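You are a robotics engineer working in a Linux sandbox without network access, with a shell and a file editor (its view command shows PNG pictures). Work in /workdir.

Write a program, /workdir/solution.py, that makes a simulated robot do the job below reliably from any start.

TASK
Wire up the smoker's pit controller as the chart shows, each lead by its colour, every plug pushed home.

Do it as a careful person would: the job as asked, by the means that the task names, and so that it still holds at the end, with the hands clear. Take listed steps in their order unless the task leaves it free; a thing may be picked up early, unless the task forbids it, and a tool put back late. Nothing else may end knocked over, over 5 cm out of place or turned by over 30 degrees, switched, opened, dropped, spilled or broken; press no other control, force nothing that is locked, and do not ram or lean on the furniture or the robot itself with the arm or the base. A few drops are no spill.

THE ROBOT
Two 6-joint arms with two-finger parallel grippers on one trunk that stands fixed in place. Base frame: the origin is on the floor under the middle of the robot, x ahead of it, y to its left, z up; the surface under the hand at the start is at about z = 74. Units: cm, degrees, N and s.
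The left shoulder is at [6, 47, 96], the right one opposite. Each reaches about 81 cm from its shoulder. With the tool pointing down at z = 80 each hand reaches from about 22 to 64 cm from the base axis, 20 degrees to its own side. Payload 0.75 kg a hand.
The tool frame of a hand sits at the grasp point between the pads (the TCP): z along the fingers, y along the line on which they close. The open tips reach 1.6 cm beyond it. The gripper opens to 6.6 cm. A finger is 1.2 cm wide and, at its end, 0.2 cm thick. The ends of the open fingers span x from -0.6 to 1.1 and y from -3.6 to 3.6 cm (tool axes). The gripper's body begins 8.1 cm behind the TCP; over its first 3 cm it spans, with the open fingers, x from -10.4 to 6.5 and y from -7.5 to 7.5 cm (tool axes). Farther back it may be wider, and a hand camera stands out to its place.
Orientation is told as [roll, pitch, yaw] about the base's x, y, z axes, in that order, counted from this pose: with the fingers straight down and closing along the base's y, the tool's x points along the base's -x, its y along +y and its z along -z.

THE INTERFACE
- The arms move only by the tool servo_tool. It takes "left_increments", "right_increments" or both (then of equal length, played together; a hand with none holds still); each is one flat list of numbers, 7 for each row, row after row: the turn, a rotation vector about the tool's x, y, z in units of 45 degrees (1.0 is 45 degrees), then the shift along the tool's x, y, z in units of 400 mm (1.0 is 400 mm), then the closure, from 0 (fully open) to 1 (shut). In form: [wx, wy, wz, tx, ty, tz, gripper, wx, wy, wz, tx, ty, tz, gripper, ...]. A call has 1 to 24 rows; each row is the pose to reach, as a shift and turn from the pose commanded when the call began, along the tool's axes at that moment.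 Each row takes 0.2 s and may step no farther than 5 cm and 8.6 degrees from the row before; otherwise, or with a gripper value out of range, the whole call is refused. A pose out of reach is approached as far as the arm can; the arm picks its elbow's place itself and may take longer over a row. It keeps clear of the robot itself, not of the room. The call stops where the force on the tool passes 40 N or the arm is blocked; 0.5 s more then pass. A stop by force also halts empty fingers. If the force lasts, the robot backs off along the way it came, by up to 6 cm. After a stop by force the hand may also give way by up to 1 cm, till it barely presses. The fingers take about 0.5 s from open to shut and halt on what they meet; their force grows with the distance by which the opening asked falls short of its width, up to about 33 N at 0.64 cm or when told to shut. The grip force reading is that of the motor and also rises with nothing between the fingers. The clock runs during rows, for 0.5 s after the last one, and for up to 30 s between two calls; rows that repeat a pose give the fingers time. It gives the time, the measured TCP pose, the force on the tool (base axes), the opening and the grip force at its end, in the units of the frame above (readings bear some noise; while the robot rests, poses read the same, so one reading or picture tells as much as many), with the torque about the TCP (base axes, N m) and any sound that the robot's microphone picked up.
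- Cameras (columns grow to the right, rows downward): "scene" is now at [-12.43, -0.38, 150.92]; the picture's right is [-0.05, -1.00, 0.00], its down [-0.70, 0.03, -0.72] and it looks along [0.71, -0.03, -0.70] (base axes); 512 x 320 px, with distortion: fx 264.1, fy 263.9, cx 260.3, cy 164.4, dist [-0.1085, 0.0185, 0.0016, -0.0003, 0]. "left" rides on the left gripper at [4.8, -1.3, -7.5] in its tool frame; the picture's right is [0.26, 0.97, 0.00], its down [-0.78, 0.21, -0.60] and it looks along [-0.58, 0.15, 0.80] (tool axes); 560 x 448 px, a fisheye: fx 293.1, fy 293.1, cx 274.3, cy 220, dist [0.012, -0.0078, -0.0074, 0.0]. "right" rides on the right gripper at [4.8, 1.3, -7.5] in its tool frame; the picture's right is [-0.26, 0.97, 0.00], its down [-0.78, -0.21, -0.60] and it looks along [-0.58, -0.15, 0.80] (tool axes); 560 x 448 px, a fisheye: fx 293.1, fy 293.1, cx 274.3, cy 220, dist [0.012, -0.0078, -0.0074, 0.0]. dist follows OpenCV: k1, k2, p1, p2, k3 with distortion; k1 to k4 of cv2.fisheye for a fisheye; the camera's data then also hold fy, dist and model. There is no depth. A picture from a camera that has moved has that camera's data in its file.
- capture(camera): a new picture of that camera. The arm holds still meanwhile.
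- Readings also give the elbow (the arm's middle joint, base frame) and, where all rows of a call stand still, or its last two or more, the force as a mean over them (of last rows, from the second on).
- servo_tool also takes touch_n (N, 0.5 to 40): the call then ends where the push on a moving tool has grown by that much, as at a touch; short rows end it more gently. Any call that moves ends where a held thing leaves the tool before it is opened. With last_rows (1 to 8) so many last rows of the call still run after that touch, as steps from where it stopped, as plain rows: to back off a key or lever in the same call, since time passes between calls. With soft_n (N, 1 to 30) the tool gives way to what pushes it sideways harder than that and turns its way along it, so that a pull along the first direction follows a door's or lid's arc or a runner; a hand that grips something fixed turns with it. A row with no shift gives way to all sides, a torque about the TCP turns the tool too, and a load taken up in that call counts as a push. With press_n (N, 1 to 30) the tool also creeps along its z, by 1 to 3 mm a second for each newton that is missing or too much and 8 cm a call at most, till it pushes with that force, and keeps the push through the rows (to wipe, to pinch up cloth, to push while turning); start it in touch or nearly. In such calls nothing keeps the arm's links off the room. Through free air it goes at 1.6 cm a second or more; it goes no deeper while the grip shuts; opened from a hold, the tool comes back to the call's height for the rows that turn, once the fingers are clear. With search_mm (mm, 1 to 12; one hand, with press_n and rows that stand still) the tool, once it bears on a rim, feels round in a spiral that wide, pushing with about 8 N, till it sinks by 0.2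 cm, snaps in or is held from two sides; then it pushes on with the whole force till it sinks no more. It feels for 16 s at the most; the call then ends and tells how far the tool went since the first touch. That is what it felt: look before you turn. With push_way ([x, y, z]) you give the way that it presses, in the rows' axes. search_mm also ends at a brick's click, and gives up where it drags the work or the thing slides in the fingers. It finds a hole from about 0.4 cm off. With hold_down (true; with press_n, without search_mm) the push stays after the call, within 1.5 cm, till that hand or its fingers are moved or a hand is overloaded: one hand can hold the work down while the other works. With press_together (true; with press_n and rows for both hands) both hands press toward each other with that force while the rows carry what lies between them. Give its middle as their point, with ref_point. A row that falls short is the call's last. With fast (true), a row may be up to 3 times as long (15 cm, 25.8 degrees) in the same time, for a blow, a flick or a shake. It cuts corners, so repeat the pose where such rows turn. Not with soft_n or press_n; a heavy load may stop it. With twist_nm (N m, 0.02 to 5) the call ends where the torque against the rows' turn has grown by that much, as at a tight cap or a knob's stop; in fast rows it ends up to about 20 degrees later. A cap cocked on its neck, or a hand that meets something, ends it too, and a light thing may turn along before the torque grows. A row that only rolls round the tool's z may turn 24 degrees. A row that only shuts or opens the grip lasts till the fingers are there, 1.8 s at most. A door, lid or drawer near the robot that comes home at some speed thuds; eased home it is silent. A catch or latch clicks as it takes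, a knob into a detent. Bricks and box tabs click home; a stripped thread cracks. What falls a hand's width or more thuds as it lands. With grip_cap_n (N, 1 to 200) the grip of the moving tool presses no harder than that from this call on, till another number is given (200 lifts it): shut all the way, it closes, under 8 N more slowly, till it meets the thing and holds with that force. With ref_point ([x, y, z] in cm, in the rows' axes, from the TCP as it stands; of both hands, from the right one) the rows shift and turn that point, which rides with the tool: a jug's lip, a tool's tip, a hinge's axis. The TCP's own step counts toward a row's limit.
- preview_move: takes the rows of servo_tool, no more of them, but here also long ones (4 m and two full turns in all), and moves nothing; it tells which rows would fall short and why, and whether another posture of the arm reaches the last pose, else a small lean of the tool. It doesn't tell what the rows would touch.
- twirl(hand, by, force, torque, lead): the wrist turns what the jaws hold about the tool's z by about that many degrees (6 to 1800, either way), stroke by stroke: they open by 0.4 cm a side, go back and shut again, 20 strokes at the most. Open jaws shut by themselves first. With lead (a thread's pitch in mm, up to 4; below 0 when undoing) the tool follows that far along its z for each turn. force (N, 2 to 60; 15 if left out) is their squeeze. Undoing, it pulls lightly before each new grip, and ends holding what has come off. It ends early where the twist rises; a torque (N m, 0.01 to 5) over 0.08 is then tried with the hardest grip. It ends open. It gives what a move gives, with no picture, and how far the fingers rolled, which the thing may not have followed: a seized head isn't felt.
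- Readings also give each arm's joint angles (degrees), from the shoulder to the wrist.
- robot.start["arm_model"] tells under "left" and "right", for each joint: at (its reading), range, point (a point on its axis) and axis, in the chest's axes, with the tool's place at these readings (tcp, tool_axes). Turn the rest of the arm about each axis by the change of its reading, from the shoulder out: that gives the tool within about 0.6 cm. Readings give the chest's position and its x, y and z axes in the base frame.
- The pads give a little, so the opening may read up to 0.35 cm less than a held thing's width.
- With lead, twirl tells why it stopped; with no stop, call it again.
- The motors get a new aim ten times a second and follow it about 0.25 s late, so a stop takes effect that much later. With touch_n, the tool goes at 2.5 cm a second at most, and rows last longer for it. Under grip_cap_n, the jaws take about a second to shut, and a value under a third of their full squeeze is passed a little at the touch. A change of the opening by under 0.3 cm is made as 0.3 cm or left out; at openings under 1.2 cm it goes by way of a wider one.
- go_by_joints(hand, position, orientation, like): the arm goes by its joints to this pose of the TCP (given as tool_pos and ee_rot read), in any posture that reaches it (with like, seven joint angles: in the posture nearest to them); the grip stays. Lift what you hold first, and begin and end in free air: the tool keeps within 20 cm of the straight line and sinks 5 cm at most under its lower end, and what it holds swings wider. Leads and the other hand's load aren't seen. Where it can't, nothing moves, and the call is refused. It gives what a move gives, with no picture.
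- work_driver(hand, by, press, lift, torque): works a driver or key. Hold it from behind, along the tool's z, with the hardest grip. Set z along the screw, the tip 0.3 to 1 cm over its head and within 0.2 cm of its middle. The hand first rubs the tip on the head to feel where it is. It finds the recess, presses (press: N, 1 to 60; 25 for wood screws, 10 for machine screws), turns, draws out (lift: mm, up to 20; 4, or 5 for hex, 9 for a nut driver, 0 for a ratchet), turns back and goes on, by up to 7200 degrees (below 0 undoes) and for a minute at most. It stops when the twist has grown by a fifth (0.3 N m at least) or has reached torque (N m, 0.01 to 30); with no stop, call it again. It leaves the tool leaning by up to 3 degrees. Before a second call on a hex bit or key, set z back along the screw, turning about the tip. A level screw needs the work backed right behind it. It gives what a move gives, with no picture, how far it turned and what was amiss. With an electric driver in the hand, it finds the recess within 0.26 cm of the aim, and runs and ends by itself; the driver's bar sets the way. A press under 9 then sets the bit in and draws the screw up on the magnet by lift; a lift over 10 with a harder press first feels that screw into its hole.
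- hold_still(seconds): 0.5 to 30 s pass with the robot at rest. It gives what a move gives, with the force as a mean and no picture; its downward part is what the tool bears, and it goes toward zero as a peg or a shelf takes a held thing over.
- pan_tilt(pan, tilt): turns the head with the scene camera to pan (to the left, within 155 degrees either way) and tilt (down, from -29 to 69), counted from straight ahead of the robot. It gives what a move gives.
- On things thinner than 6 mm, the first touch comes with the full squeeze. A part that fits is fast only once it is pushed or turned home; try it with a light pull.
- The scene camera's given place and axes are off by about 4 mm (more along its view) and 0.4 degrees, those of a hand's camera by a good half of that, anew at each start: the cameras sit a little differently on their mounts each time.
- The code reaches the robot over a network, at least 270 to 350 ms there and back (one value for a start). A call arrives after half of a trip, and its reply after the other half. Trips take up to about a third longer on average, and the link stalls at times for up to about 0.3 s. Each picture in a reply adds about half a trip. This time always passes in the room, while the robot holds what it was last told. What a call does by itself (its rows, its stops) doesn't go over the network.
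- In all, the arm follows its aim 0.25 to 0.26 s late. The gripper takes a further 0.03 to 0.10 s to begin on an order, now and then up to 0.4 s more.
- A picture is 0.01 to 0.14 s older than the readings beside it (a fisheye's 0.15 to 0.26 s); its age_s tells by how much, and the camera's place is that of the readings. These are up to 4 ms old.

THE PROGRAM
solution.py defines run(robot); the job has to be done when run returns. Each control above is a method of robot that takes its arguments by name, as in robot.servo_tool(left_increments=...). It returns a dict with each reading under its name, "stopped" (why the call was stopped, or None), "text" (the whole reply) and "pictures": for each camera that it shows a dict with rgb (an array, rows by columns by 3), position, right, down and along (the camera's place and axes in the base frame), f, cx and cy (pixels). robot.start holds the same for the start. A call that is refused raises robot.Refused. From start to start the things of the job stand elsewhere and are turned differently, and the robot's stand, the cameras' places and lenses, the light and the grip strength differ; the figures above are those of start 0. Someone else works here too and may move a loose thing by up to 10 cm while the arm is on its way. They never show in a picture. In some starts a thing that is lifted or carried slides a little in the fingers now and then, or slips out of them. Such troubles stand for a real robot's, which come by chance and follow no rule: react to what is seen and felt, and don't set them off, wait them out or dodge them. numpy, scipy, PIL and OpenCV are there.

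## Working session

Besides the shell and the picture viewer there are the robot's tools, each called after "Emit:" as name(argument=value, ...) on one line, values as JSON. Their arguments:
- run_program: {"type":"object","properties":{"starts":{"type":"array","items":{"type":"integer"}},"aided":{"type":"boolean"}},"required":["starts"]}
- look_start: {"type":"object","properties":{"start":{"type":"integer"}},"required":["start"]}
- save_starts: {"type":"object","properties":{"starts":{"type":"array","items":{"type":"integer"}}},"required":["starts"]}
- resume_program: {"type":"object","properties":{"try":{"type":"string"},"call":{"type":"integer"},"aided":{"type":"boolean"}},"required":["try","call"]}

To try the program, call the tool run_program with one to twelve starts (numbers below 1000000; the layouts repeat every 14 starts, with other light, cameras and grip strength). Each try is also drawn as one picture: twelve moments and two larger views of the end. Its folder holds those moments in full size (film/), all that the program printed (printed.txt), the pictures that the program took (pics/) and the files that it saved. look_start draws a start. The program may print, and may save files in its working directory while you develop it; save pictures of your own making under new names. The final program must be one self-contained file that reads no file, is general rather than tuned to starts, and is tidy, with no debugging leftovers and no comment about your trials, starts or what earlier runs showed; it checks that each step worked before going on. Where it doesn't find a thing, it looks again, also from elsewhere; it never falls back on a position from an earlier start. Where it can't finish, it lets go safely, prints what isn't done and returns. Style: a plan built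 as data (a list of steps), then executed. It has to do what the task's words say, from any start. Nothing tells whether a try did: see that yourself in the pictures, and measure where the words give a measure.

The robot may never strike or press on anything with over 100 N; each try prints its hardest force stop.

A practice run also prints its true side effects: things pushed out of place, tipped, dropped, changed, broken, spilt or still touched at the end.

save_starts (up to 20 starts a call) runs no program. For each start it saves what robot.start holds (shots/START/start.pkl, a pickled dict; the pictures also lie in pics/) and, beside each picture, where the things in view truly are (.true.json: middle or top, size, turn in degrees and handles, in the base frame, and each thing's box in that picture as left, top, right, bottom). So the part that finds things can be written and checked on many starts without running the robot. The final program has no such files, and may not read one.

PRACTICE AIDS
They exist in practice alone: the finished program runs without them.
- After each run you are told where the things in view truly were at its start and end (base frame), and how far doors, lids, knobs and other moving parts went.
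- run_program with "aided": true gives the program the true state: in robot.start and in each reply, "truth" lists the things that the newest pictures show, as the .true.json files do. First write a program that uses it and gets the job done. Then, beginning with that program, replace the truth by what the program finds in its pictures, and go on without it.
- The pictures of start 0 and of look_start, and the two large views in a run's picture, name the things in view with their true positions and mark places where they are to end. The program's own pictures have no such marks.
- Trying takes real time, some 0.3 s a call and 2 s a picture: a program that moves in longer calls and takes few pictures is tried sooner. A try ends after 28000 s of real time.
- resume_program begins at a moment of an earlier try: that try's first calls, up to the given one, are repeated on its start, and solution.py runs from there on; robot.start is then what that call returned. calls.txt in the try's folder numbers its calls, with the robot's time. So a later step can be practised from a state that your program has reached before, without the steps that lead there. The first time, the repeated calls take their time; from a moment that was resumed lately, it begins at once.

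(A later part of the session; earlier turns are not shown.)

```bash
cd /workdir; cat build.sh; wc -l src/*.py dev_hooks.py dev_job.py; cat src/10_base.py src/20_view.py
```

```text
#!/bin/bash
cd /workdir; cat src/*.py "$@" > solution.py; python3 -m py_compile solution.py
  114 src/10_base.py
  195 src/20_view.py
  145 src/30_plug.py
  287 src/40_hand.py
   19 src/50_scene.py
   51 src/55_grip.py
  311 src/60_job.py
   40 dev_hooks.py
   66 dev_job.py
 1228 total
import functools

import cv2
import numpy as np
from scipy import ndimage
from scipy.spatial.transform import Rotation

# Lengths are in cm and angles in degrees. Poses are 4 x 4 matrices.
# The board frame has its origin in the controller's MEAT socket, x into the
# sockets, y to the left and z up.

# What the chart asks for: the two sockets that each lead joins.
CHART = {
    "red": ("battery OUT", "controller POWER"),
    "yellow": ("hub PIT", "controller PIT"),
    "green": ("hub MEAT", "controller MEAT"),
    "black": ("blower FAN", "controller FAN"),
    "blue": ("damper MOTOR", "controller DAMPER"),
}

# The build of the board.
SOCKET_Y = {
    "battery OUT": 30.69, "hub PIT": 21.84, "hub MEAT": 17.42,
    "controller POWER": 8.48, "controller PIT": 4.24, "controller MEAT": 0.0,
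    "controller FAN": -4.24, "controller DAMPER": -8.48,
    "blower FAN": -19.19, "damper MOTOR": -32.32,
}
SOCKET_HEIGHT = 78.5
TABLE = -4.5
PLATE = 1.04
CASES = [(28.3, 38.0, 7.5), (15.2, 24.2, 3.8), (-10.9, 10.9, 9.4), (-23.7, -14.8, 10.4), (-36.3, -28.5, 6.0)]  # y, y, top

# The build of the plugs. A plug's frame lies in the middle of its body, x towards its tip.
BODY_LENGTH, BODY_HEIGHT, BOOT_LENGTH = 2.8, 1.3, 0.9
LYING_HEIGHT = TABLE + BODY_HEIGHT / 2
BODY_WIDTH = {"red": 1.3, "yellow": 1.3, "green": 1.3, "black": 1.3, "blue": 1.6}
PIN_LENGTH = {"red": 0.9, "yellow": 1.4, "green": 1.4, "black": 0.9, "blue": 1.3}


# ---------------------------------------------------------------- poses

def rotation(vector):
    return cv2.Rodrigues(np.radians(np.asarray(vector, float)))[0]


def rotation_vector(matrix):
    skew = np.array([matrix[2, 1] - matrix[1, 2], matrix[0, 2] - matrix[2, 0], matrix[1, 0] - matrix[0, 1]]) / 2
    sine, cosine = np.linalg.norm(skew), (np.trace(matrix) - 1) / 2
    if cosine < -0.9:
        return np.degrees(cv2.Rodrigues(np.ascontiguousarray(matrix))[0].ravel())
    return np.degrees(skew * np.arctan2(sine, cosine) / max(sine, 1e-12))


def pose(place=(0, 0, 0), axes=np.eye(3)):
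    result = np.eye(4)
    result[:3, :3], result[:3, 3] = axes, place
    return result


def motion(six):
    """The pose of a shift (three numbers) and a rotation vector (three more)."""
    return pose(six[:3], rotation(six[3:]))


def difference(a, b):
    """The six numbers for which a @ motion(them) is b."""
    step = inverse(a) @ b
    return np.r_[step[:3, 3], rotation_vector(step[:3, :3])]


def inverse(a):
    return pose(-a[:3, :3].T @ a[:3, 3], a[:3, :3].T)


def carry(a, points):
    return np.asarray(points, float) @ a[:3, :3].T + a[:3, 3]


def angles(roll=0.0, pitch=0.0, yaw=0.0):
    return rotation([0, 0, yaw]) @ rotation([0, pitch, 0]) @ rotation([roll, 0, 0])


def tool_axes(roll=0.0, pitch=0.0, yaw=0.0):
    return angles(roll, pitch, yaw) @ np.diag([-1.0, 1.0, -1.0])


def squared_up(matrix):
    u, _, vt = np.linalg.svd(matrix)
    return u @ vt


def unit(vectors):
    return vectors / np.maximum(np.linalg.norm(vectors, axis=-1, keepdims=True), 1e-9)


def heading(a):
    return np.degrees(np.arctan2(a[1, 0], a[0, 0]))


def raised(a, height):
    return pose([0, 0, height]) @ a


def distance(a, b):
    return np.linalg.norm(a[:3, 3] - b[:3, 3])


def wrapped(angle):
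    return (angle + 180) % 360 - 180


class Trouble(Exception):
    """A step did not work."""


# ---------------------------------------------------------------- pictures

class View:
    """One picture with its lens."""

    def __init__(self, picture):
        self.rgb = cv2.GaussianBlur(picture["rgb"].astype(np.float32), (0, 0), 0.7)
        self.size = np.array(self.rgb.shape[1::-1])
        self.focal = np.array([picture["f"], picture.get("fy", picture["f"])])
        self.centre = np.array([picture["cx"], picture["cy"]])
        self.dist = np.asarray(picture.get("dist", np.zeros(5)), float)
        self.fisheye = picture.get("model") == "fisheye"
        axes = np.column_stack([picture["right"], picture["down"], picture["along"]])
        self.camera = self.given = pose(picture["position"], squared_up(axes))
        self.hidden = np.zeros(self.rgb.shape[:2], np.uint8)

    def colours(self):
        return colour_channels(self)

    def pixels(self, points):
        """Where points, given in the camera's frame, lie in the picture."""
        k = self.dist
        if self.fisheye:
            radius = np.hypot(points[..., 0], points[..., 1]) + 1e-9
            theta = np.minimum(np.arctan2(radius, points[..., 2]), 1.4)
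            bent = theta * np.polyval([k[3], k[2], k[1], k[0], 1], theta ** 2)
            flat = points[..., :2] * (bent / radius)[..., None]
        else:
            x, y = points[..., 0] / points[..., 2], points[..., 1] / points[..., 2]
            r2 = x * x + y * y
            gain = np.polyval([k[4], k[1], k[0], 1], r2)
            flat = np.stack([x * gain + 2 * k[2] * x * y + k[3] * (r2 + 2 * x * x),
                             y * gain + 2 * k[3] * x * y + k[2] * (r2 + 2 * y * y)], -1)
        return flat * self.focal + self.centre

    def shows(self, uv, margin=3, hidden=None):
        """Which pixels lie within the picture and are not hidden."""
        inside = ((uv > margin) & (uv < self.size - 1 - margin)).all(-1)
        if self.fisheye:
            inside &= np.linalg.norm(uv - self.centre, axis=-1) < 1.03 * self.focal[0] - margin
        index = np.clip(np.round(uv).astype(int), 0, self.size - 1)
        return inside & ((self.hidden if hidden is None else hidden)[index[..., 1], index[..., 0]] == 0)

    def shadow(self, corners):
        """The mask of a convex solid whose corners are given in the camera's frame."""
        corners = np.asarray(corners)
        rays = unit(corners)
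        axis = unit(rays.mean(0))
        across = unit(np.cross(axis, [0, 1, 0]))
        flat = rays @ np.column_stack([across, np.cross(axis, across)]) / np.maximum(rays @ axis, 0.05)[:, None]
        ring = corners[cv2.convexHull(flat.astype(np.float32), returnPoints=False)[:, 0]]
        share = np.linspace(0, 1, 8, endpoint=False)[None, :, None]
        rim = ring[:, None] * (1 - share) + np.roll(ring, -1, 0)[:, None] * share
        mask = np.zeros_like(self.hidden)
        return cv2.fillPoly(mask, [np.round(self.pixels(rim.reshape(-1, 3))).astype(np.int32)], 1)


def top_view(view, image, xs, ys, z):
    """An image of the view as laid on the level plane at height z, with rows along xs and columns along ys."""
    x, y = np.meshgrid(xs, ys, indexing="ij")
    uv = view.pixels(carry(inverse(view.camera), np.stack([x, y, np.full_like(x, z)], -1))).astype(np.float32)
    return cv2.remap(image, uv[..., 0], uv[..., 1], cv2.INTER_LINEAR), view.shows(uv)


class Outline:
    """Points on the edges of a thing. Across each, its channel rises towards `rise`."""

    def __init__(self):
        self.rows = np.zeros((0, 11))

    def line(self, a, b, rise, count, channel=0, noise=0.5):
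        a, b = np.array(a, float), np.array(b, float)
        points = a + np.outer((np.arange(count) + 0.5) / count, b - a)
        rest = np.tile(np.r_[unit(b - a), rise, channel, noise], (count, 1))
        self.rows = np.vstack([self.rows, np.hstack([points, rest])])

    def panel(self, y0, y1, z0, z1, corner, counts, channel=0, sign=1):
        """A rectangle on the front of the board."""
        for z, way in ((z0, sign), (z1, -sign)):
            self.line([0, y0 + corner, z], [0, y1 - corner, z], [0, 0, way], counts[0], channel)
        for y, way in ((y0, sign), (y1, -sign)):
            self.line([0, y, z0 + corner], [0, y, z1 - corner], [0, way, 0], counts[1], channel)


def find_edges(view, channels, seen, rows, reach, hidden):
    """Looks across each outline point for its edge. `seen` is the thing's pose in the camera's frame."""
    uv = view.pixels(carry(seen, rows[:, :3]))
    along = unit(view.pixels(carry(seen, rows[:, :3] + 0.1 * rows[:, 3:6])) - uv)
    across = np.column_stack([-along[:, 1], along[:, 0]])
    rise = ((view.pixels(carry(seen, rows[:, :3] + 0.1 * rows[:, 6:9])) - uv) * across).sum(1)
    across *= np.sign(rise)[:, None]
    usable = view.shows(uv, 5, hidden) & (np.abs(rise) > 0.3)
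    rows, uv, along, across = rows[usable], uv[usable], along[usable], across[usable]
    steps = np.arange(-reach - 2, reach + 2.1, 0.5)
    spread = np.outer(1.6 * rows[:, 10], [-2, -1, 0, 1, 2])
    grid = (uv[:, None, None] + steps[None, :, None, None] * across[:, None, None]
            + spread[:, None, :, None] * along[:, None, None])
    layer = np.broadcast_to(rows[:, 9, None, None], grid.shape[:3])
    profile = ndimage.map_coordinates(channels, [layer, grid[..., 1], grid[..., 0]], order=1, mode="nearest").mean(2)
    slope = profile[:, 6:] - profile[:, :-6]
    before, middle, after, steps = slope[:, :-2], slope[:, 1:-1], slope[:, 2:], steps[4:-4]
    peaks = (middle > before) & (middle >= after) & (middle > 0.55)
    best = np.arange(len(uv)), np.argmax(peaks * np.minimum(middle, 1.5) * np.exp(-0.5 * (steps / reach) ** 2), 1)
    bend = np.minimum(before[best] - 2 * middle[best] + after[best], -1e-6)
    edge = uv + (steps[best[1]] + 0.25 * (before[best] - after[best]) / bend)[:, None] * across
    found = peaks[best] & view.shows(edge, 3, hidden)
    return rows[found], edge[found], across[found], len(rows)


class Fit:
    """Fits the numbers that `place` turns into a thing's pose in the camera's frame to the thing's edges.

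    The numbers are expected near zero with the covariance `prior`. `outline(pose)` gives the rows of an Outline.
    """

    def __init__(self, view, channels, outline, place, prior, reaches, start=None, hidden=None):
        firmness = np.linalg.inv(prior)
        values = np.zeros(len(prior)) if start is None else np.array(start, float)
        for reach in reaches:
            seen = place(values)
            rows, edge, across, self.expected = find_edges(view, channels, seen, outline(seen), reach, hidden)

            def misses(numbers):
                return ((view.pixels(carry(place(numbers), rows[:, :3])) - edge) * across).sum(1)

            miss = misses(values)
            slopes = np.column_stack([(misses(values + 0.01 * e) - miss) / 0.01 for e in np.eye(len(values))])
            for scale in (0.8, 0.5, 0.35, 0.35):
                weight = 1 / (1 + (miss / (scale * reach)) ** 2) ** 2 / (rows[:, 10] * max(1, reach / 3)) ** 2
                information = slopes.T @ (weight[:, None] * slopes) + firmness
                values = values - np.linalg.solve(information, slopes.T @ (weight * miss) + firmness @ values)
                miss = misses(values)
        self.values, self.covariance = values, np.linalg.inv(information)
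        self.matched = rows[np.abs(miss) < 2.2 * rows[:, 10]]
        self.share = len(self.matched) / max(self.expected, 1)
        self.surprise = values @ firmness @ values


# ---------------------------------------------------------------- the board and the fingers

def board_outline():
    outline = Outline()
    for name, y in SOCKET_Y.items():
        outline.panel(y - PLATE, y + PLATE, -PLATE, PLATE, 0.25, (5, 5))
        if name in CHART["blue"]:
            outline.panel(y - 0.64, y + 0.64, -0.45, 0.45, 0.15, (2, 1), sign=-1)
    outline.panel(-2.51, 9.19, 3.51, 7.01, 0.3, (14, 5), channel=1)
    for y in (-4.6, -6.61, -8.62):
        outline.panel(y - 0.86, y + 0.86, 4.22, 6.3, 0.3, (2, 2), channel=1)
    for low, high, _ in CASES:
        outline.line([0, low + 0.5, -3.16], [0, high - 0.5, -3.16], [0, 0, -1], int(high - low), 2, 1.0)
    outline.line([-0.53, -39.5, -4.4], [-0.53, 41, -4.4], [0, 0, 1], 64, 2, 1.0)
    return outline.rows


BOARD_OUTLINE = board_outline()
SOCKETS = np.array([[0, y, 0] for y in SOCKET_Y.values()])


def board_channels(view):
    """Channels in which the white plates, the display and the yellowish board stand out."""
    red, green, blue = np.moveaxis(view.rgb, -1, 0)
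    return np.stack([view.rgb.min(-1) / 55, np.log(green + 10) / 0.35,
                     (2 * green - red - blue) / (red + green + blue + 20) / 0.05])


def finger_outline(opening):
    outline = Outline()
    for side in (1, -1):
        def at(x, y, z):
            return [x, side * (y + opening / 2), z]
        outline.line(at(-0.18, 0.0, 1.58), at(-2.15, 0.55, -3.96), [-1, 0, 0], 16)
        outline.line(at(0.82, 0.27, 1.57), at(1.45, 1.53, -1.48), [1, side, 0], 10)
        outline.line(at(0.0, 0.0, 1.635), at(0.65, 0.02, 1.655), [0, -0.3 * side, 1], 3)
    return outline.rows


# A finger as convex parts in the tool's frame, y counted outwards from the pad.
FINGER_PARTS = [
    np.array([[-0.16, 0, 1.63], [0.81, 0, 1.66], [0.78, 0.2, 1.75], [-3.0, 0.78, -6.4], [2.0, 0.6, -5.0],
              [1.9, 2.4, -3.6], [-3.0, 2.6, -6.4]]),
    np.array([[x, y, z] for y in (0.8, 2.7) for x, z in ((2.0, -3.7), (2.7, -4.6), (2.5, -5.5), (1.2, -7.6), (-3.0, -7.6))]),
]
FINGER_HEEL = np.array([0.81, 0.0, 1.68])


def finger_mask(view, mount, opening, sides, margin):
    mask = np.zeros_like(view.hidden)
    for side in sides:
        for part in FINGER_PARTS:
            mask |= view.shadow(carry(inverse(mount), (part + [0, opening / 2, 0]) * [1, side, 1]))
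    return cv2.dilate(mask, np.ones((2 * margin + 1, 2 * margin + 1), np.uint8))
```

```bash
cd /workdir; cat src/30_plug.py src/40_hand.py
```

```text
# ---------------------------------------------------------------- plugs in pictures

# Tints are log(red / green) and log(green / blue). A lead's channel rises from 0 to 1 between
# the two shares given of the way from the table's tint to the lead's.
WOOD_TINT = np.array([0.25, 0.28])
LEAD_TINTS = {
    "red": ((1.06, 0.12), 0.15, 0.9),
    "yellow": ((0.2, 1.1), 0.35, 0.95),
    "green": ((-0.64, 0.55), 0.2, 0.9),
    "blue": ((-0.43, -0.53), 0.35, 0.9),
    "black": ((0.04, 0.01), 0.25, 0.85),
}
CELL = 0.15
PLUG_SCORE, CLEAR_SCORE = 0.36, 0.5


def rounded_box(length, width, height, radius):
    ways = np.array([[a, b, c] for a in (0, 1) for b in (0, 1) for c in (0, 1) if a + b + c], float)
    corner = np.array([length, width, height]) / 2 - radius + radius * unit(ways)
    return np.vstack([corner * [a, b, c] for a in (-1, 1) for b in (-1, 1) for c in (-1, 1)])


@functools.cache
def plug_parts(colour):
    """The body, the boot and the first bit of cord of a plug, as convex solids."""
    ring = np.radians(np.arange(0, 360, 22.5))
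    boot = [[x, radius * np.cos(a), radius * np.sin(a)] for a in ring
            for x, radius in ((-BODY_LENGTH / 2, 0.47), (-BODY_LENGTH / 2 - BOOT_LENGTH, 0.32))]
    cord = [[x, 0.23 * np.cos(a), 0.23 * np.sin(a)] for a in ring for x in (-2.1, -3.2)]
    return rounded_box(BODY_LENGTH, BODY_WIDTH[colour], BODY_HEIGHT, 0.2), np.array(boot), np.array(cord)


def plug_outline(view, colour, seen):
    """The silhouette of a plug that has the pose `seen` in the camera's frame."""
    outline = Outline()
    parts = plug_parts(colour)
    towards = unit(seen[:3, 3])
    across = unit(np.cross(towards, [0, 1, 0]))
    axes = np.column_stack([across, np.cross(towards, across), towards])

    def flat(points):
        local = carry(seen, points) @ axes
        return (view.focal[0] * local[:, :2] / local[:, 2:]).astype(np.float32)

    rims = [cv2.convexHull(flat(part)) for part in parts]
    for index, part in enumerate(parts[:2]):
        first, corners = len(outline.rows), flat(part)
        ring = cv2.convexHull(corners, returnPoints=False)[:, 0]
        for a, b in zip(ring, np.roll(ring, -1)):
            count = int(np.linalg.norm(corners[a] - corners[b]) / 2.5 + 0.3)
            if count:
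                normal = unit(np.cross(part[b] - part[a], part[a] - inverse(seen)[:3, 3]))
                outline.line(part[a], part[b], normal * np.sign(normal @ (part.mean(0) - part[a])), count, 0, 0.6)
        if len(outline.rows) > first:
            free = [all(cv2.pointPolygonTest(rim, tuple(map(float, point)), True) < -1.5
                        for other, rim in enumerate(rims) if other != index)
                    for point in flat(outline.rows[first:, :3])]
            outline.rows = np.vstack([outline.rows[:first], outline.rows[first:][free]])
    return outline.rows


def colour_channels(view):
    """For each lead a channel that is about 1 on that lead and about 0 on the table and on the other leads."""
    logs = np.log(view.rgb + 12)
    tint = logs[..., :2] - logs[..., 1:]
    level, (red, green, blue) = view.rgb.max(-1), np.moveaxis(view.rgb, -1, 0)
    grid = np.arange(-20, -2, 0.5), np.arange(-12, 12, 0.5) + view.camera[1, 3]
    samples, shown = top_view(view, np.dstack([tint, level]), *grid, TABLE)
    wood = np.median(samples[shown], 0) if shown.sum() > 50 else np.r_[WOOD_TINT, 160]
    tint = tint - np.clip(wood[:2], WOOD_TINT - 0.1, WOOD_TINT + 0.1)
    channels = {}
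    for colour, (lead, low, high) in LEAD_TINTS.items():
        way = lead - WOOD_TINT
        along, aside = tint @ way / (way @ way), np.abs(tint @ unit(way[::-1] * [-1, 1]))
        channel = np.clip((along - low) / (high - low), 0, 1) * np.clip(2.5 - aside / (0.1 + 0.12 * way @ way), 0, 1)
        if colour == "black":
            channel *= np.clip(4 - 1.8 * along, 0, 1) * np.clip(2.6 - 2.6 * level / max(wood[2], 120), 0, 1)
        if colour == "yellow":      # It turns pale in strong light.
            channel = np.maximum(channel, np.clip((green - blue - np.abs(red - green) - 35) / 40, 0, 1))
        channels[colour] = channel.astype(np.float32)
    return channels


def fit_plug(view, colour, expected, spread, reaches, hidden=None):
    """Fits a plug near the pose `expected`; `spread` is the doubt about that pose, along and about the plug's axes."""
    seen = inverse(view.camera) @ expected
    fit = Fit(view, 2.2 * view.colours[colour][None], lambda at: plug_outline(view, colour, at),
              lambda six: seen @ motion(six), np.diag(np.square(spread)), reaches, hidden=hidden)
    return expected @ motion(fit.values), fit


def lying(x, y, yaw):
    return pose([x, y, LYING_HEIGHT], angles(yaw=yaw))


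def plug_pattern(colour, plug, eye, size):
    """Weights that add up to 1 on a plug's shape, as seen from `eye` and laid on the table, and to -1 around it."""
    shape = np.zeros((size, size), np.uint8)
    for part in plug_parts(colour):
        points = carry(plug, part)
        flat = eye + (points - eye) * (eye[2] - LYING_HEIGHT) / (eye[2] - points[:, 2:])
        cells = 16 * ((flat[:, 1::-1] - plug[1::-1, 3]) / CELL + size // 2)
        cv2.fillConvexPoly(shape, cv2.convexHull(np.round(cells).astype(np.int32)), 1, shift=4)
    around = cv2.dilate(shape, cv2.getStructuringElement(cv2.MORPH_ELLIPSE, (9, 9))) - shape
    return (shape / shape.sum() - around / around.sum()).astype(np.float32)


def find_plugs(view, colour):
    """The plugs of this colour that lie on the table, as (score, pose), the clearest first."""
    eye = view.camera[:3, 3]
    reach = 4 + 1.3 * (eye[2] - TABLE)
    xs = np.arange(max(eye[0] - reach, -36), min(eye[0] + 1.5 * reach, -0.6), CELL)
    ys = np.arange(max(eye[1] - reach, -64), min(eye[1] + reach, 64), CELL)
    lead, shown = top_view(view, view.colours[colour], xs, ys, LYING_HEIGHT)
    size, slack = 51, 7
    rim = size // 2 + slack
    lead, shown = np.pad(lead * shown, rim), np.pad(shown, rim)
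    thick = cv2.GaussianBlur(lead, (0, 0), 0.45 / CELL)
    peaks = np.argwhere((thick > 0.42) & (thick == ndimage.maximum_filter(thick, int(2 / CELL))))
    found = []
    for row, column in sorted(peaks, key=lambda peak: -thick[tuple(peak)])[:8]:
        window = np.s_[row - rim:row + rim + 1, column - rim:column + rim + 1]
        x, y = xs[0] + (row - rim) * CELL, ys[0] + (column - rim) * CELL
        best = (0, None, 0)
        for yaw in range(-180, 180, 12):
            pattern = plug_pattern(colour, lying(x, y, yaw), eye, size)
            scores = cv2.matchTemplate(lead[window], pattern, cv2.TM_CCORR)
            i, j = np.unravel_index(np.argmax(scores), scores.shape)
            if scores[i, j] > best[0]:
                either_way = (pattern > 0) | (pattern[::-1, ::-1] > 0)
                in_view = shown[window][i:i + size, j:j + size][either_way].mean()
                best = (scores[i, j], lying(x + (i - slack) * CELL, y + (j - slack) * CELL, yaw), in_view)
        if best[0] > PLUG_SCORE and best[2] > 0.96:
            found.append(best[:2])
    return distinct(found)


def distinct(found):
    """Keeps the clearest of the finds that lie at the same place."""
    kept = []
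    for score, plug in sorted(found, key=lambda find: -find[0]):
        if all(distance(plug, other) > 1.6 for _, other in kept):
            kept.append((score, plug))
    return kept

# ---------------------------------------------------------------- the arms

JOINTS = [0, 1, 3, 4, 5, 6]
STIFFNESS = np.array([3.0, 2.0, 8.0, 1.5, 3.0, 1.0])     # N m for a degree between command and joint
FULL_OPENING = 6.6


class Chain:
    """The kinematics of one arm, in the base frame."""

    def __init__(self, start, name):
        model = start["arm_model"][name]
        chest = pose(start["chest position"], squared_up(np.array(start["chest axes"], float).T))
        self.rest = np.array(model["at"])[JOINTS]
        self.mirror = np.array([1, 1, 1, 1, 1, 1] if name == "left" else [-1, 1, 1, -1, 1, -1])
        self.points = carry(chest, model["point"])[JOINTS]
        self.axes = unit(np.array(model["axis"])[JOINTS] @ chest[:3, :3].T)
        self.tool = chest @ pose(model["tcp"], squared_up(np.array(model["tool_axes"]).T))
        self.shoulder = self.points[1]
        self.wrist = carry(inverse(self.tool), self.points[4])
        self.lengths = np.linalg.norm(self.points[[2, 4]] - self.points[[1, 2]], axis=1)
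        self.zero = (self.mirror * self.rest)[:3] - self.arm_angles(self.points[4])

    def links(self, joints):
        moved = [np.eye(4)]
        for axis, point, turn in zip(self.axes, self.points, joints - self.rest):
            spin = rotation(axis * turn)
            moved.append(moved[-1] @ pose(point - spin @ point, spin))
        return moved

    def forward(self, joints):
        return self.links(joints)[-1] @ self.tool

    def jacobian(self, joints):
        links = self.links(joints)
        tool = links[-1] @ self.tool
        axes = np.array([link[:3, :3] @ axis for link, axis in zip(links, self.axes)])
        points = np.array([carry(link, point) for link, point in zip(links, self.points)])
        return tool, np.vstack([np.radians(np.cross(axes, tool[:3, 3] - points)).T, axes.T])

    def solve(self, goal, joints):
        joints = np.array(joints, float)
        for _ in range(30):
            tool, jacobian = self.jacobian(joints)
            error = np.r_[goal[:3, 3] - tool[:3, 3], rotation_vector(goal[:3, :3] @ tool[:3, :3].T)]
            if np.abs(error).max() < 1e-3:
                break
            step = np.linalg.solve(jacobian.T @ jacobian + 1e-4 * np.eye(6), jacobian.T @ error)
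            joints += step * min(1, 15 / np.abs(step).max())
        return joints

    def reach(self, place, joints):
        """Turns the first three joints until the TCP is at this place."""
        joints = np.array(joints, float)
        for _ in range(6):
            tool, jacobian = self.jacobian(joints)
            slopes = jacobian[:3, :3]
            joints[:3] += np.linalg.solve(slopes.T @ slopes + 1e-3 * np.eye(3), slopes.T @ (place - tool[:3, 3]))
        return joints

    def line(self, first, last, shares):
        """Postures between two others, with the TCP on a straight line and the wrist's joints turning evenly."""
        a, b = self.forward(first)[:3, 3], self.forward(last)[:3, 3]
        return [self.reach(a + share * (b - a), first + share * (last - first)) for share in shares]

    def arm_angles(self, wrist):
        """The arm's bearing to the right, the upper arm's lean and the elbow's bend, for a place of the wrist."""
        way, (upper, lower) = wrist - self.shoulder, self.lengths
        span = min(np.linalg.norm(way), upper + lower - 1e-6)
        lean = np.arctan2(np.hypot(*way[:2]), way[2]) - np.arccos((span ** 2 + upper ** 2 - lower ** 2) / (2 * span * upper))
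        bend = np.arccos((span ** 2 - upper ** 2 - lower ** 2) / (2 * upper * lower))
        return np.degrees([-np.arctan2(way[1], way[0]), lean, bend])

    def posture(self, tool):
        """The joint angles for a tool pose, with the wrist bent the usual way."""
        arm = self.arm_angles(carry(tool, self.wrist))
        frame = angles(pitch=arm[1] + arm[2] - 90, yaw=-arm[0])
        (xz, yz, zz), (xx, xy) = tool[:3, 2] @ frame, frame[:, 0] @ tool[:3, :2]
        wrist = np.degrees([np.arctan2(-yz, -zz), np.arccos(np.clip(xz, -1, 1)), np.arctan2(-xy, -xx)])
        return self.mirror * np.r_[arm + self.zero, wrist]

    def stretch(self, tool):
        """How far the wrist is from the shoulder."""
        return np.linalg.norm(carry(tool, self.wrist) - self.shoulder)


class Hand:
    """An arm with its gripper and camera. All poses that it takes and gives are true poses in the board frame.

    Every picture of the board refines `state`: the board's place and yaw, and the offsets of the joint readings.
    """

    def __init__(self, robot, name):
        self.robot, self.name, self.side = robot, name, 1 if name == "left" else -1
        self.chain = Chain(robot.start, name)
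        self.joints, self.slack, self.closure = self.chain.rest, np.zeros(6), 0.0
        self.read(robot.start)
        self.given_mount = inverse(self.reading) @ View(robot.start["pictures"][name]).given
        self.mount = self.given_mount
        self.begin(np.zeros(4))

    def begin(self, board):
        """Starts afresh from a rough place and yaw of the board."""
        self.state, self.seen_at = np.r_[board, np.zeros(6)], self.joints
        self.doubt = np.diag(np.square([0.7, 0.7, 0.3, 1.0, 1.5, 1.5, 1.5, 3.0, 3.0, 3.0]))

    def read(self, reply):
        self.stopped, self.heard = reply.get("stopped"), reply.get("heard") or ""
        self.reading = pose(reply[self.name + "_tool_pos"], tool_axes(*reply[self.name + "_ee_rot"]))
        self.joints = self.chain.solve(self.reading, np.array(reply[self.name + "_joint angles"])[JOINTS])
        self.opening = reply[self.name + "_opening"]
        self.force = np.array(reply[self.name + "_force"], float)

    @staticmethod
    def board_of(state):
        return pose(state[:3], angles(yaw=state[3]))

    def tool_of(self, state):
        return inverse(self.board_of(state)) @ self.chain.forward(self.joints + state[4:])

    @property
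    def tool(self):
        return self.tool_of(self.state)

    @property
    def camera(self):
        return self.tool @ self.mount

    def placed(self, tool):
        """A pose of the board frame in the base frame."""
        return self.board_of(self.state) @ tool

    def from_base(self, place, **turn):
        """The tool's pose at a place in the base frame."""
        return inverse(self.board_of(self.state)) @ pose(place, tool_axes(**turn))

    def ease(self, tool):
        """1 for a pose that the arm takes easily, below 0 for one out of reach or awkward for the wrist."""
        stretch = self.chain.stretch(self.placed(tool))
        roll, bend, spin = np.abs(self.chain.posture(self.placed(tool))[3:])
        return min(1, (59.2 - stretch) / 3, (stretch - 20) / 3, (bend - 7) / 10, (120 - bend) / 10,
                   (130 - roll) / 30, (165 - spin) / 20)

    # moving

    def play(self):
        """Half the band within which friction holds each joint against a changing command."""
        return np.array([0.15, 0.018 * self.chain.stretch(self.reading), 0.38, 0.12, 0.22, 0.1])

    def command(self):
        """The joint angles that the arm is being told, as far as they can be known."""
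        return self.joints + self.slack - [0, 0.4 * self.play()[1], 0, 0, 0, 0]

    def send(self, postures):
        """Plays commanded postures as one call."""
        origin = self.chain.forward(self.command())
        steps = [difference(origin, self.chain.forward(joints)) for joints in postures]
        rows = [np.r_[step[3:] / 45, step[:3] / 40, self.closure] for step in steps]
        self.read(self.robot.servo_tool(**{self.name + "_increments": np.ravel(rows).tolist()}))

    def follow(self, path, settle):
        """Goes through postures, one a row, leading each joint by its play in the way that it turns."""
        while len(path):
            part, path = path[:20], path[20:]
            before, play, sag = self.joints, self.play(), self.command() - self.joints - self.slack
            joints, slack, postures = before, self.slack, []
            for following in part:
                share = np.clip(np.abs(following - joints) / 0.06 - 0.3, 0, 1)
                slack = slack + share * (np.sign(following - joints) * play - slack)
                joints = following
                postures.append(joints + slack + sag)
            self.send(postures + postures[-1:] * (0 if len(path) else settle))
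            self.slack = np.clip(slack + joints - self.joints, -play, play)
            moved_on = ((self.joints - before) * np.sign(slack) > 0.2) & (np.abs(slack) > 0.9 * play)
            self.slack = np.where(moved_on, slack, self.slack)
            if self.stopped:
                raise Trouble(f"the {self.name} arm was stopped: {self.stopped}")

    def posture(self, tool):
        """The true joint angles for a tool pose."""
        return self.chain.solve(self.placed(tool), self.chain.posture(self.placed(tool)))

    def move(self, *goals, speed=3.0):
        """Goes on straight lines through the tool poses given, at up to `speed` cm a row."""
        path, here = [], self.joints + self.state[4:]
        for goal in goals:
            there = self.posture(goal)
            tools = [self.chain.forward(joints) for joints in self.chain.line(here, there, np.linspace(0, 1, 7))]
            steps = np.array([difference(a, b) for a, b in zip(tools, tools[1:])])
            count = 1 + int(max(6 * np.linalg.norm(steps[:, :3], axis=1).max() / speed,
                                6 * np.linalg.norm(steps[:, 3:], axis=1).max() / 5.5, np.abs(there - here).max() / 10))
            shares = np.arange(1, count + 1) / count
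            if goal is goals[-1] and count > 1:
                shares = np.r_[shares[:-1], 1 - 0.4 / count, 1 - 0.1 / count, 1]
            path += self.chain.line(here, there, shares)
            here = there
        self.follow([joints - self.state[4:] for joints in path], 2)

    def step_to(self, goal):
        """Makes one small step."""
        self.follow([self.posture(goal) - self.state[4:]], 2)

    def settle_at(self, goal, within=0.1, tries=3):
        """Corrects until the fingertips lie where the pose `goal` puts them."""
        for _ in range(tries):
            if np.linalg.norm(carry(self.tool, FINGER_HEEL) - carry(goal, FINGER_HEEL)) < within:
                break
            self.step_to(goal)

    def bear(self, force):
        """Leans on what the tool touches so that the force read becomes this one."""
        for_metres = np.degrees(self.chain.jacobian(self.joints)[1][:3]) / 100
        change = for_metres.T @ (self.force - force) / STIFFNESS
        self.send([self.command() + share * change for share in (0.35, 0.7, 1, 1, 1)])

    def set_fingers(self, opening):
        self.closure = 1 - opening / FULL_OPENING
        self.send([self.command()] * 4)

    # looking

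    def picture(self):
        view = View(self.robot.capture(camera=self.name)["pictures"][self.name])
        self.reading = view.given @ inverse(self.given_mount)
        self.joints = self.chain.solve(self.reading, self.joints)
        view.hidden = finger_mask(view, self.mount, self.opening, (1, -1), 2)
        return view

    def fit_board(self, view, channels, reaches, start=None):
        return Fit(view, channels, lambda seen: BOARD_OUTLINE,
                   lambda change: inverse(self.tool_of(self.state + change) @ self.mount), self.doubt, reaches, start)

    def guesses(self, view, channels):
        """Changes of the state for which the plates of the board come to lie on white patches."""
        camera = self.camera
        size = view.focal[0] * PLATE / np.linalg.norm(SOCKETS - camera[:3, 3], axis=1).min()
        white = cv2.GaussianBlur(channels[0], (0, 0), 0.5 * size) - cv2.GaussianBlur(channels[0], (0, 0), 1.3 * size)
        plates = carry(inverse(camera), SOCKETS)
        turns = np.mgrid[-13:13.1:0.65, -13:13.1:0.65, -14:14.1:2].reshape(3, -1).T
        uv = view.pixels(plates @ Rotation.from_rotvec(turns, degrees=True).as_matrix())
        scores = (ndimage.map_coordinates(white, [uv[..., 1], uv[..., 0]], order=1) * view.shows(uv)).sum(1)
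        slopes = np.column_stack([difference(camera, self.tool_of(self.state + 0.01 * e) @ self.mount) / 0.01
                                  for e in np.eye(10)])
        gain = self.doubt @ slopes.T @ np.linalg.inv(slopes @ self.doubt @ slopes.T + 0.01 * np.eye(6))
        for _ in range(8):
            best = turns[np.argmax(scores)]
            scores[(np.abs(turns - best) < [2, 2, 5]).all(1)] = -np.inf
            yield gain @ np.r_[0, 0, 0, best]

    def look(self, search=False):
        """Takes a picture and refines the state by it. `view.located` tells whether the board was made out."""
        view = self.picture()
        drift = min(0.25, 0.04 + 0.02 * np.abs(self.joints - self.seen_at).max())
        self.doubt = self.doubt + np.diag(np.square([0.01, 0.01, 0.01, 0.01] + [0.5 * drift] * 3 + [drift] * 3))
        self.seen_at = self.joints
        channels = board_channels(view)
        if search:
            fit = max((self.fit_board(view, channels, (14, 9, 6, 4, 2), start) for start in self.guesses(view, channels)),
                      key=lambda fit: np.sum(fit.matched[:, 9] < 2) + 0.3 * len(fit.matched))
        else:
            fit = self.fit_board(view, channels, (7, 4, 2))
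            if fit.share < 0.6:
                wider = self.fit_board(view, channels, (14, 9, 6, 4, 2))
                fit = wider if len(wider.matched) > 1.25 * len(fit.matched) + 5 else fit
        view.board_fit = fit
        view.located = len(fit.matched) >= 25 and fit.share > (0.55 if search else 0.35)
        if view.located:
            self.state, self.doubt = self.state + fit.values, fit.covariance
        view.camera = self.camera
        return view

    def find_mount(self):
        """Finds from the edges of the open fingers how the camera sits on the gripper."""
        view = self.picture()
        view.hidden[:] = 0
        warmth = view.rgb[..., 0] - 0.55 * view.rgb[..., 2]
        channels = (warmth / np.median(warmth[40:130, 150:410]) / 0.3)[None]
        rows = finger_outline(self.opening)
        fits = [Fit(view, channels, lambda seen: rows, lambda six: inverse(self.given_mount) @ motion(six),
                    np.diag(np.square([0.2, 0.2, 0.2, 0.15, 0.15, 0.15])), (12, 8, 5, 3, 2), [x, y, 0, 0, 0, 0])
                for x, y in ((0, 0), (0.3, 0), (-0.3, 0), (0, 0.25), (0, -0.25))]
        fit = max(fits, key=lambda fit: fit.share)
        if fit.share > 0.6:
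            self.mount = inverse(motion(fit.values)) @ self.given_mount
        return fit.share > 0.6
```

```bash
cd /workdir; cat src/50_scene.py src/55_grip.py
```

```text
# ---------------------------------------------------------------- the head camera

def find_board(view):
    """The board's x, y and yaw in the base frame, by its row of white plates, or None."""
    step = 0.2
    xs, ys = np.arange(40, 68, step), np.arange(-56, 56, step)
    white = np.log(top_view(view, view.rgb.min(-1), xs, ys, SOCKET_HEIGHT)[0] + 40)
    white = cv2.GaussianBlur(white, (0, 0), 0.6 / step) - cv2.GaussianBlur(white, (0, 0), 1.6 / step)
    best = (0.0, None)
    for yaw in np.arange(-10, 10.1, 0.5):
        layers = np.array([np.roll(white, tuple(-np.round(socket[:2] / step).astype(int)), (0, 1))
                           for socket in SOCKETS @ angles(yaw=yaw).T])
        score = np.minimum(layers, 0.15).mean(0) * (np.abs(ys) < 20)
        row, column = np.unravel_index(np.argmax(score), score.shape)
        if score[row, column] > best[0]:
            best = (score[row, column], np.array([xs[row], ys[column], SOCKET_HEIGHT, yaw]))
    return best[1] if best[0] > 0.05 else None


# ---------------------------------------------------------------- ways to hold a plug

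# Outermost points of the gripper in the tool's frame, with room to spare.
GRIPPER = np.array([[x, y, -7.7] for x in (-10.8, -8, -5.5, -3) for y in (-2.5, 2.5)]
                   + [[x, y, -7.7] for x in (-3, 3) for y in (-7.9, -5, 5, 7.9)]
                   + [[6.9, y, -6.9] for y in (-3, 3)]
                   + [[-0.4 + 0.355 * (z - 1.6), y, z] for y in (-1.6, 1.6) for z in (1.3, -0.5, -2, -3.5, -5, -6.5)])
PITCHES = range(14, 43, 4)


def keeps_off_cases(tool):
    x, y, z = carry(tool, GRIPPER).T
    return not any(((x > 0) & (y > low - 0.5) & (y < high + 0.5) & (z < top)).any() for low, high, top in CASES)


@functools.cache
def grip_pose(pitch, turn=0):
    """The tool's pose in the frame of a lying plug, its fingers leaning back by `pitch` and just off the table."""
    heel = np.array([-0.35, 0, 0.12 - BODY_HEIGHT / 2])
    axes = tool_axes(pitch=-pitch)
    return pose(axes=angles(yaw=turn)) @ pose(heel - axes @ FINGER_HEEL, axes)


def before_socket(colour, socket, gap, roll=0, offset=(0, 0)):
    """The pose of a plug whose tip is `gap` short of the socket's plate."""
    return pose([-BODY_LENGTH / 2 - PIN_LENGTH[colour] - gap, SOCKET_Y[socket] + offset[0], offset[1]], angles(roll))


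def ease_of_picking(hand, tool):
    return min(hand.ease(tool), hand.ease(raised(tool, 4.5))) if keeps_off_cases(tool) else -9


def ways_into(hands, colour, socket):
    """The (ease, hand, pitch, roll) with which a plug can be brought into this socket."""
    ways = []
    for hand in hands:
        for pitch in PITCHES:
            for roll in (0,):
                tools = [before_socket(colour, socket, gap, roll) @ grip_pose(pitch) for gap in (4, -PIN_LENGTH[colour])]
                ease = min(map(hand.ease, tools))
                if ease > 0 and keeps_off_cases(tools[1]):
                    ways.append((ease - 0.02 * abs(pitch - 30), hand, pitch, roll))
    return ways


def best_way(ways, plug):
    """Of the ways into a socket, the best one that can also pick this plug up, or None."""
    rated = [(ease_of_picking(way[1], plug @ grip_pose(way[2])), way) for way in ways]
    return max(((min(pick, 0.6) + min(way[0], 0.6) + 0.1 * (pick + way[0]), *way[1:]) for pick, way in rated if pick > 0),
               key=lambda way: way[0], default=None)
```

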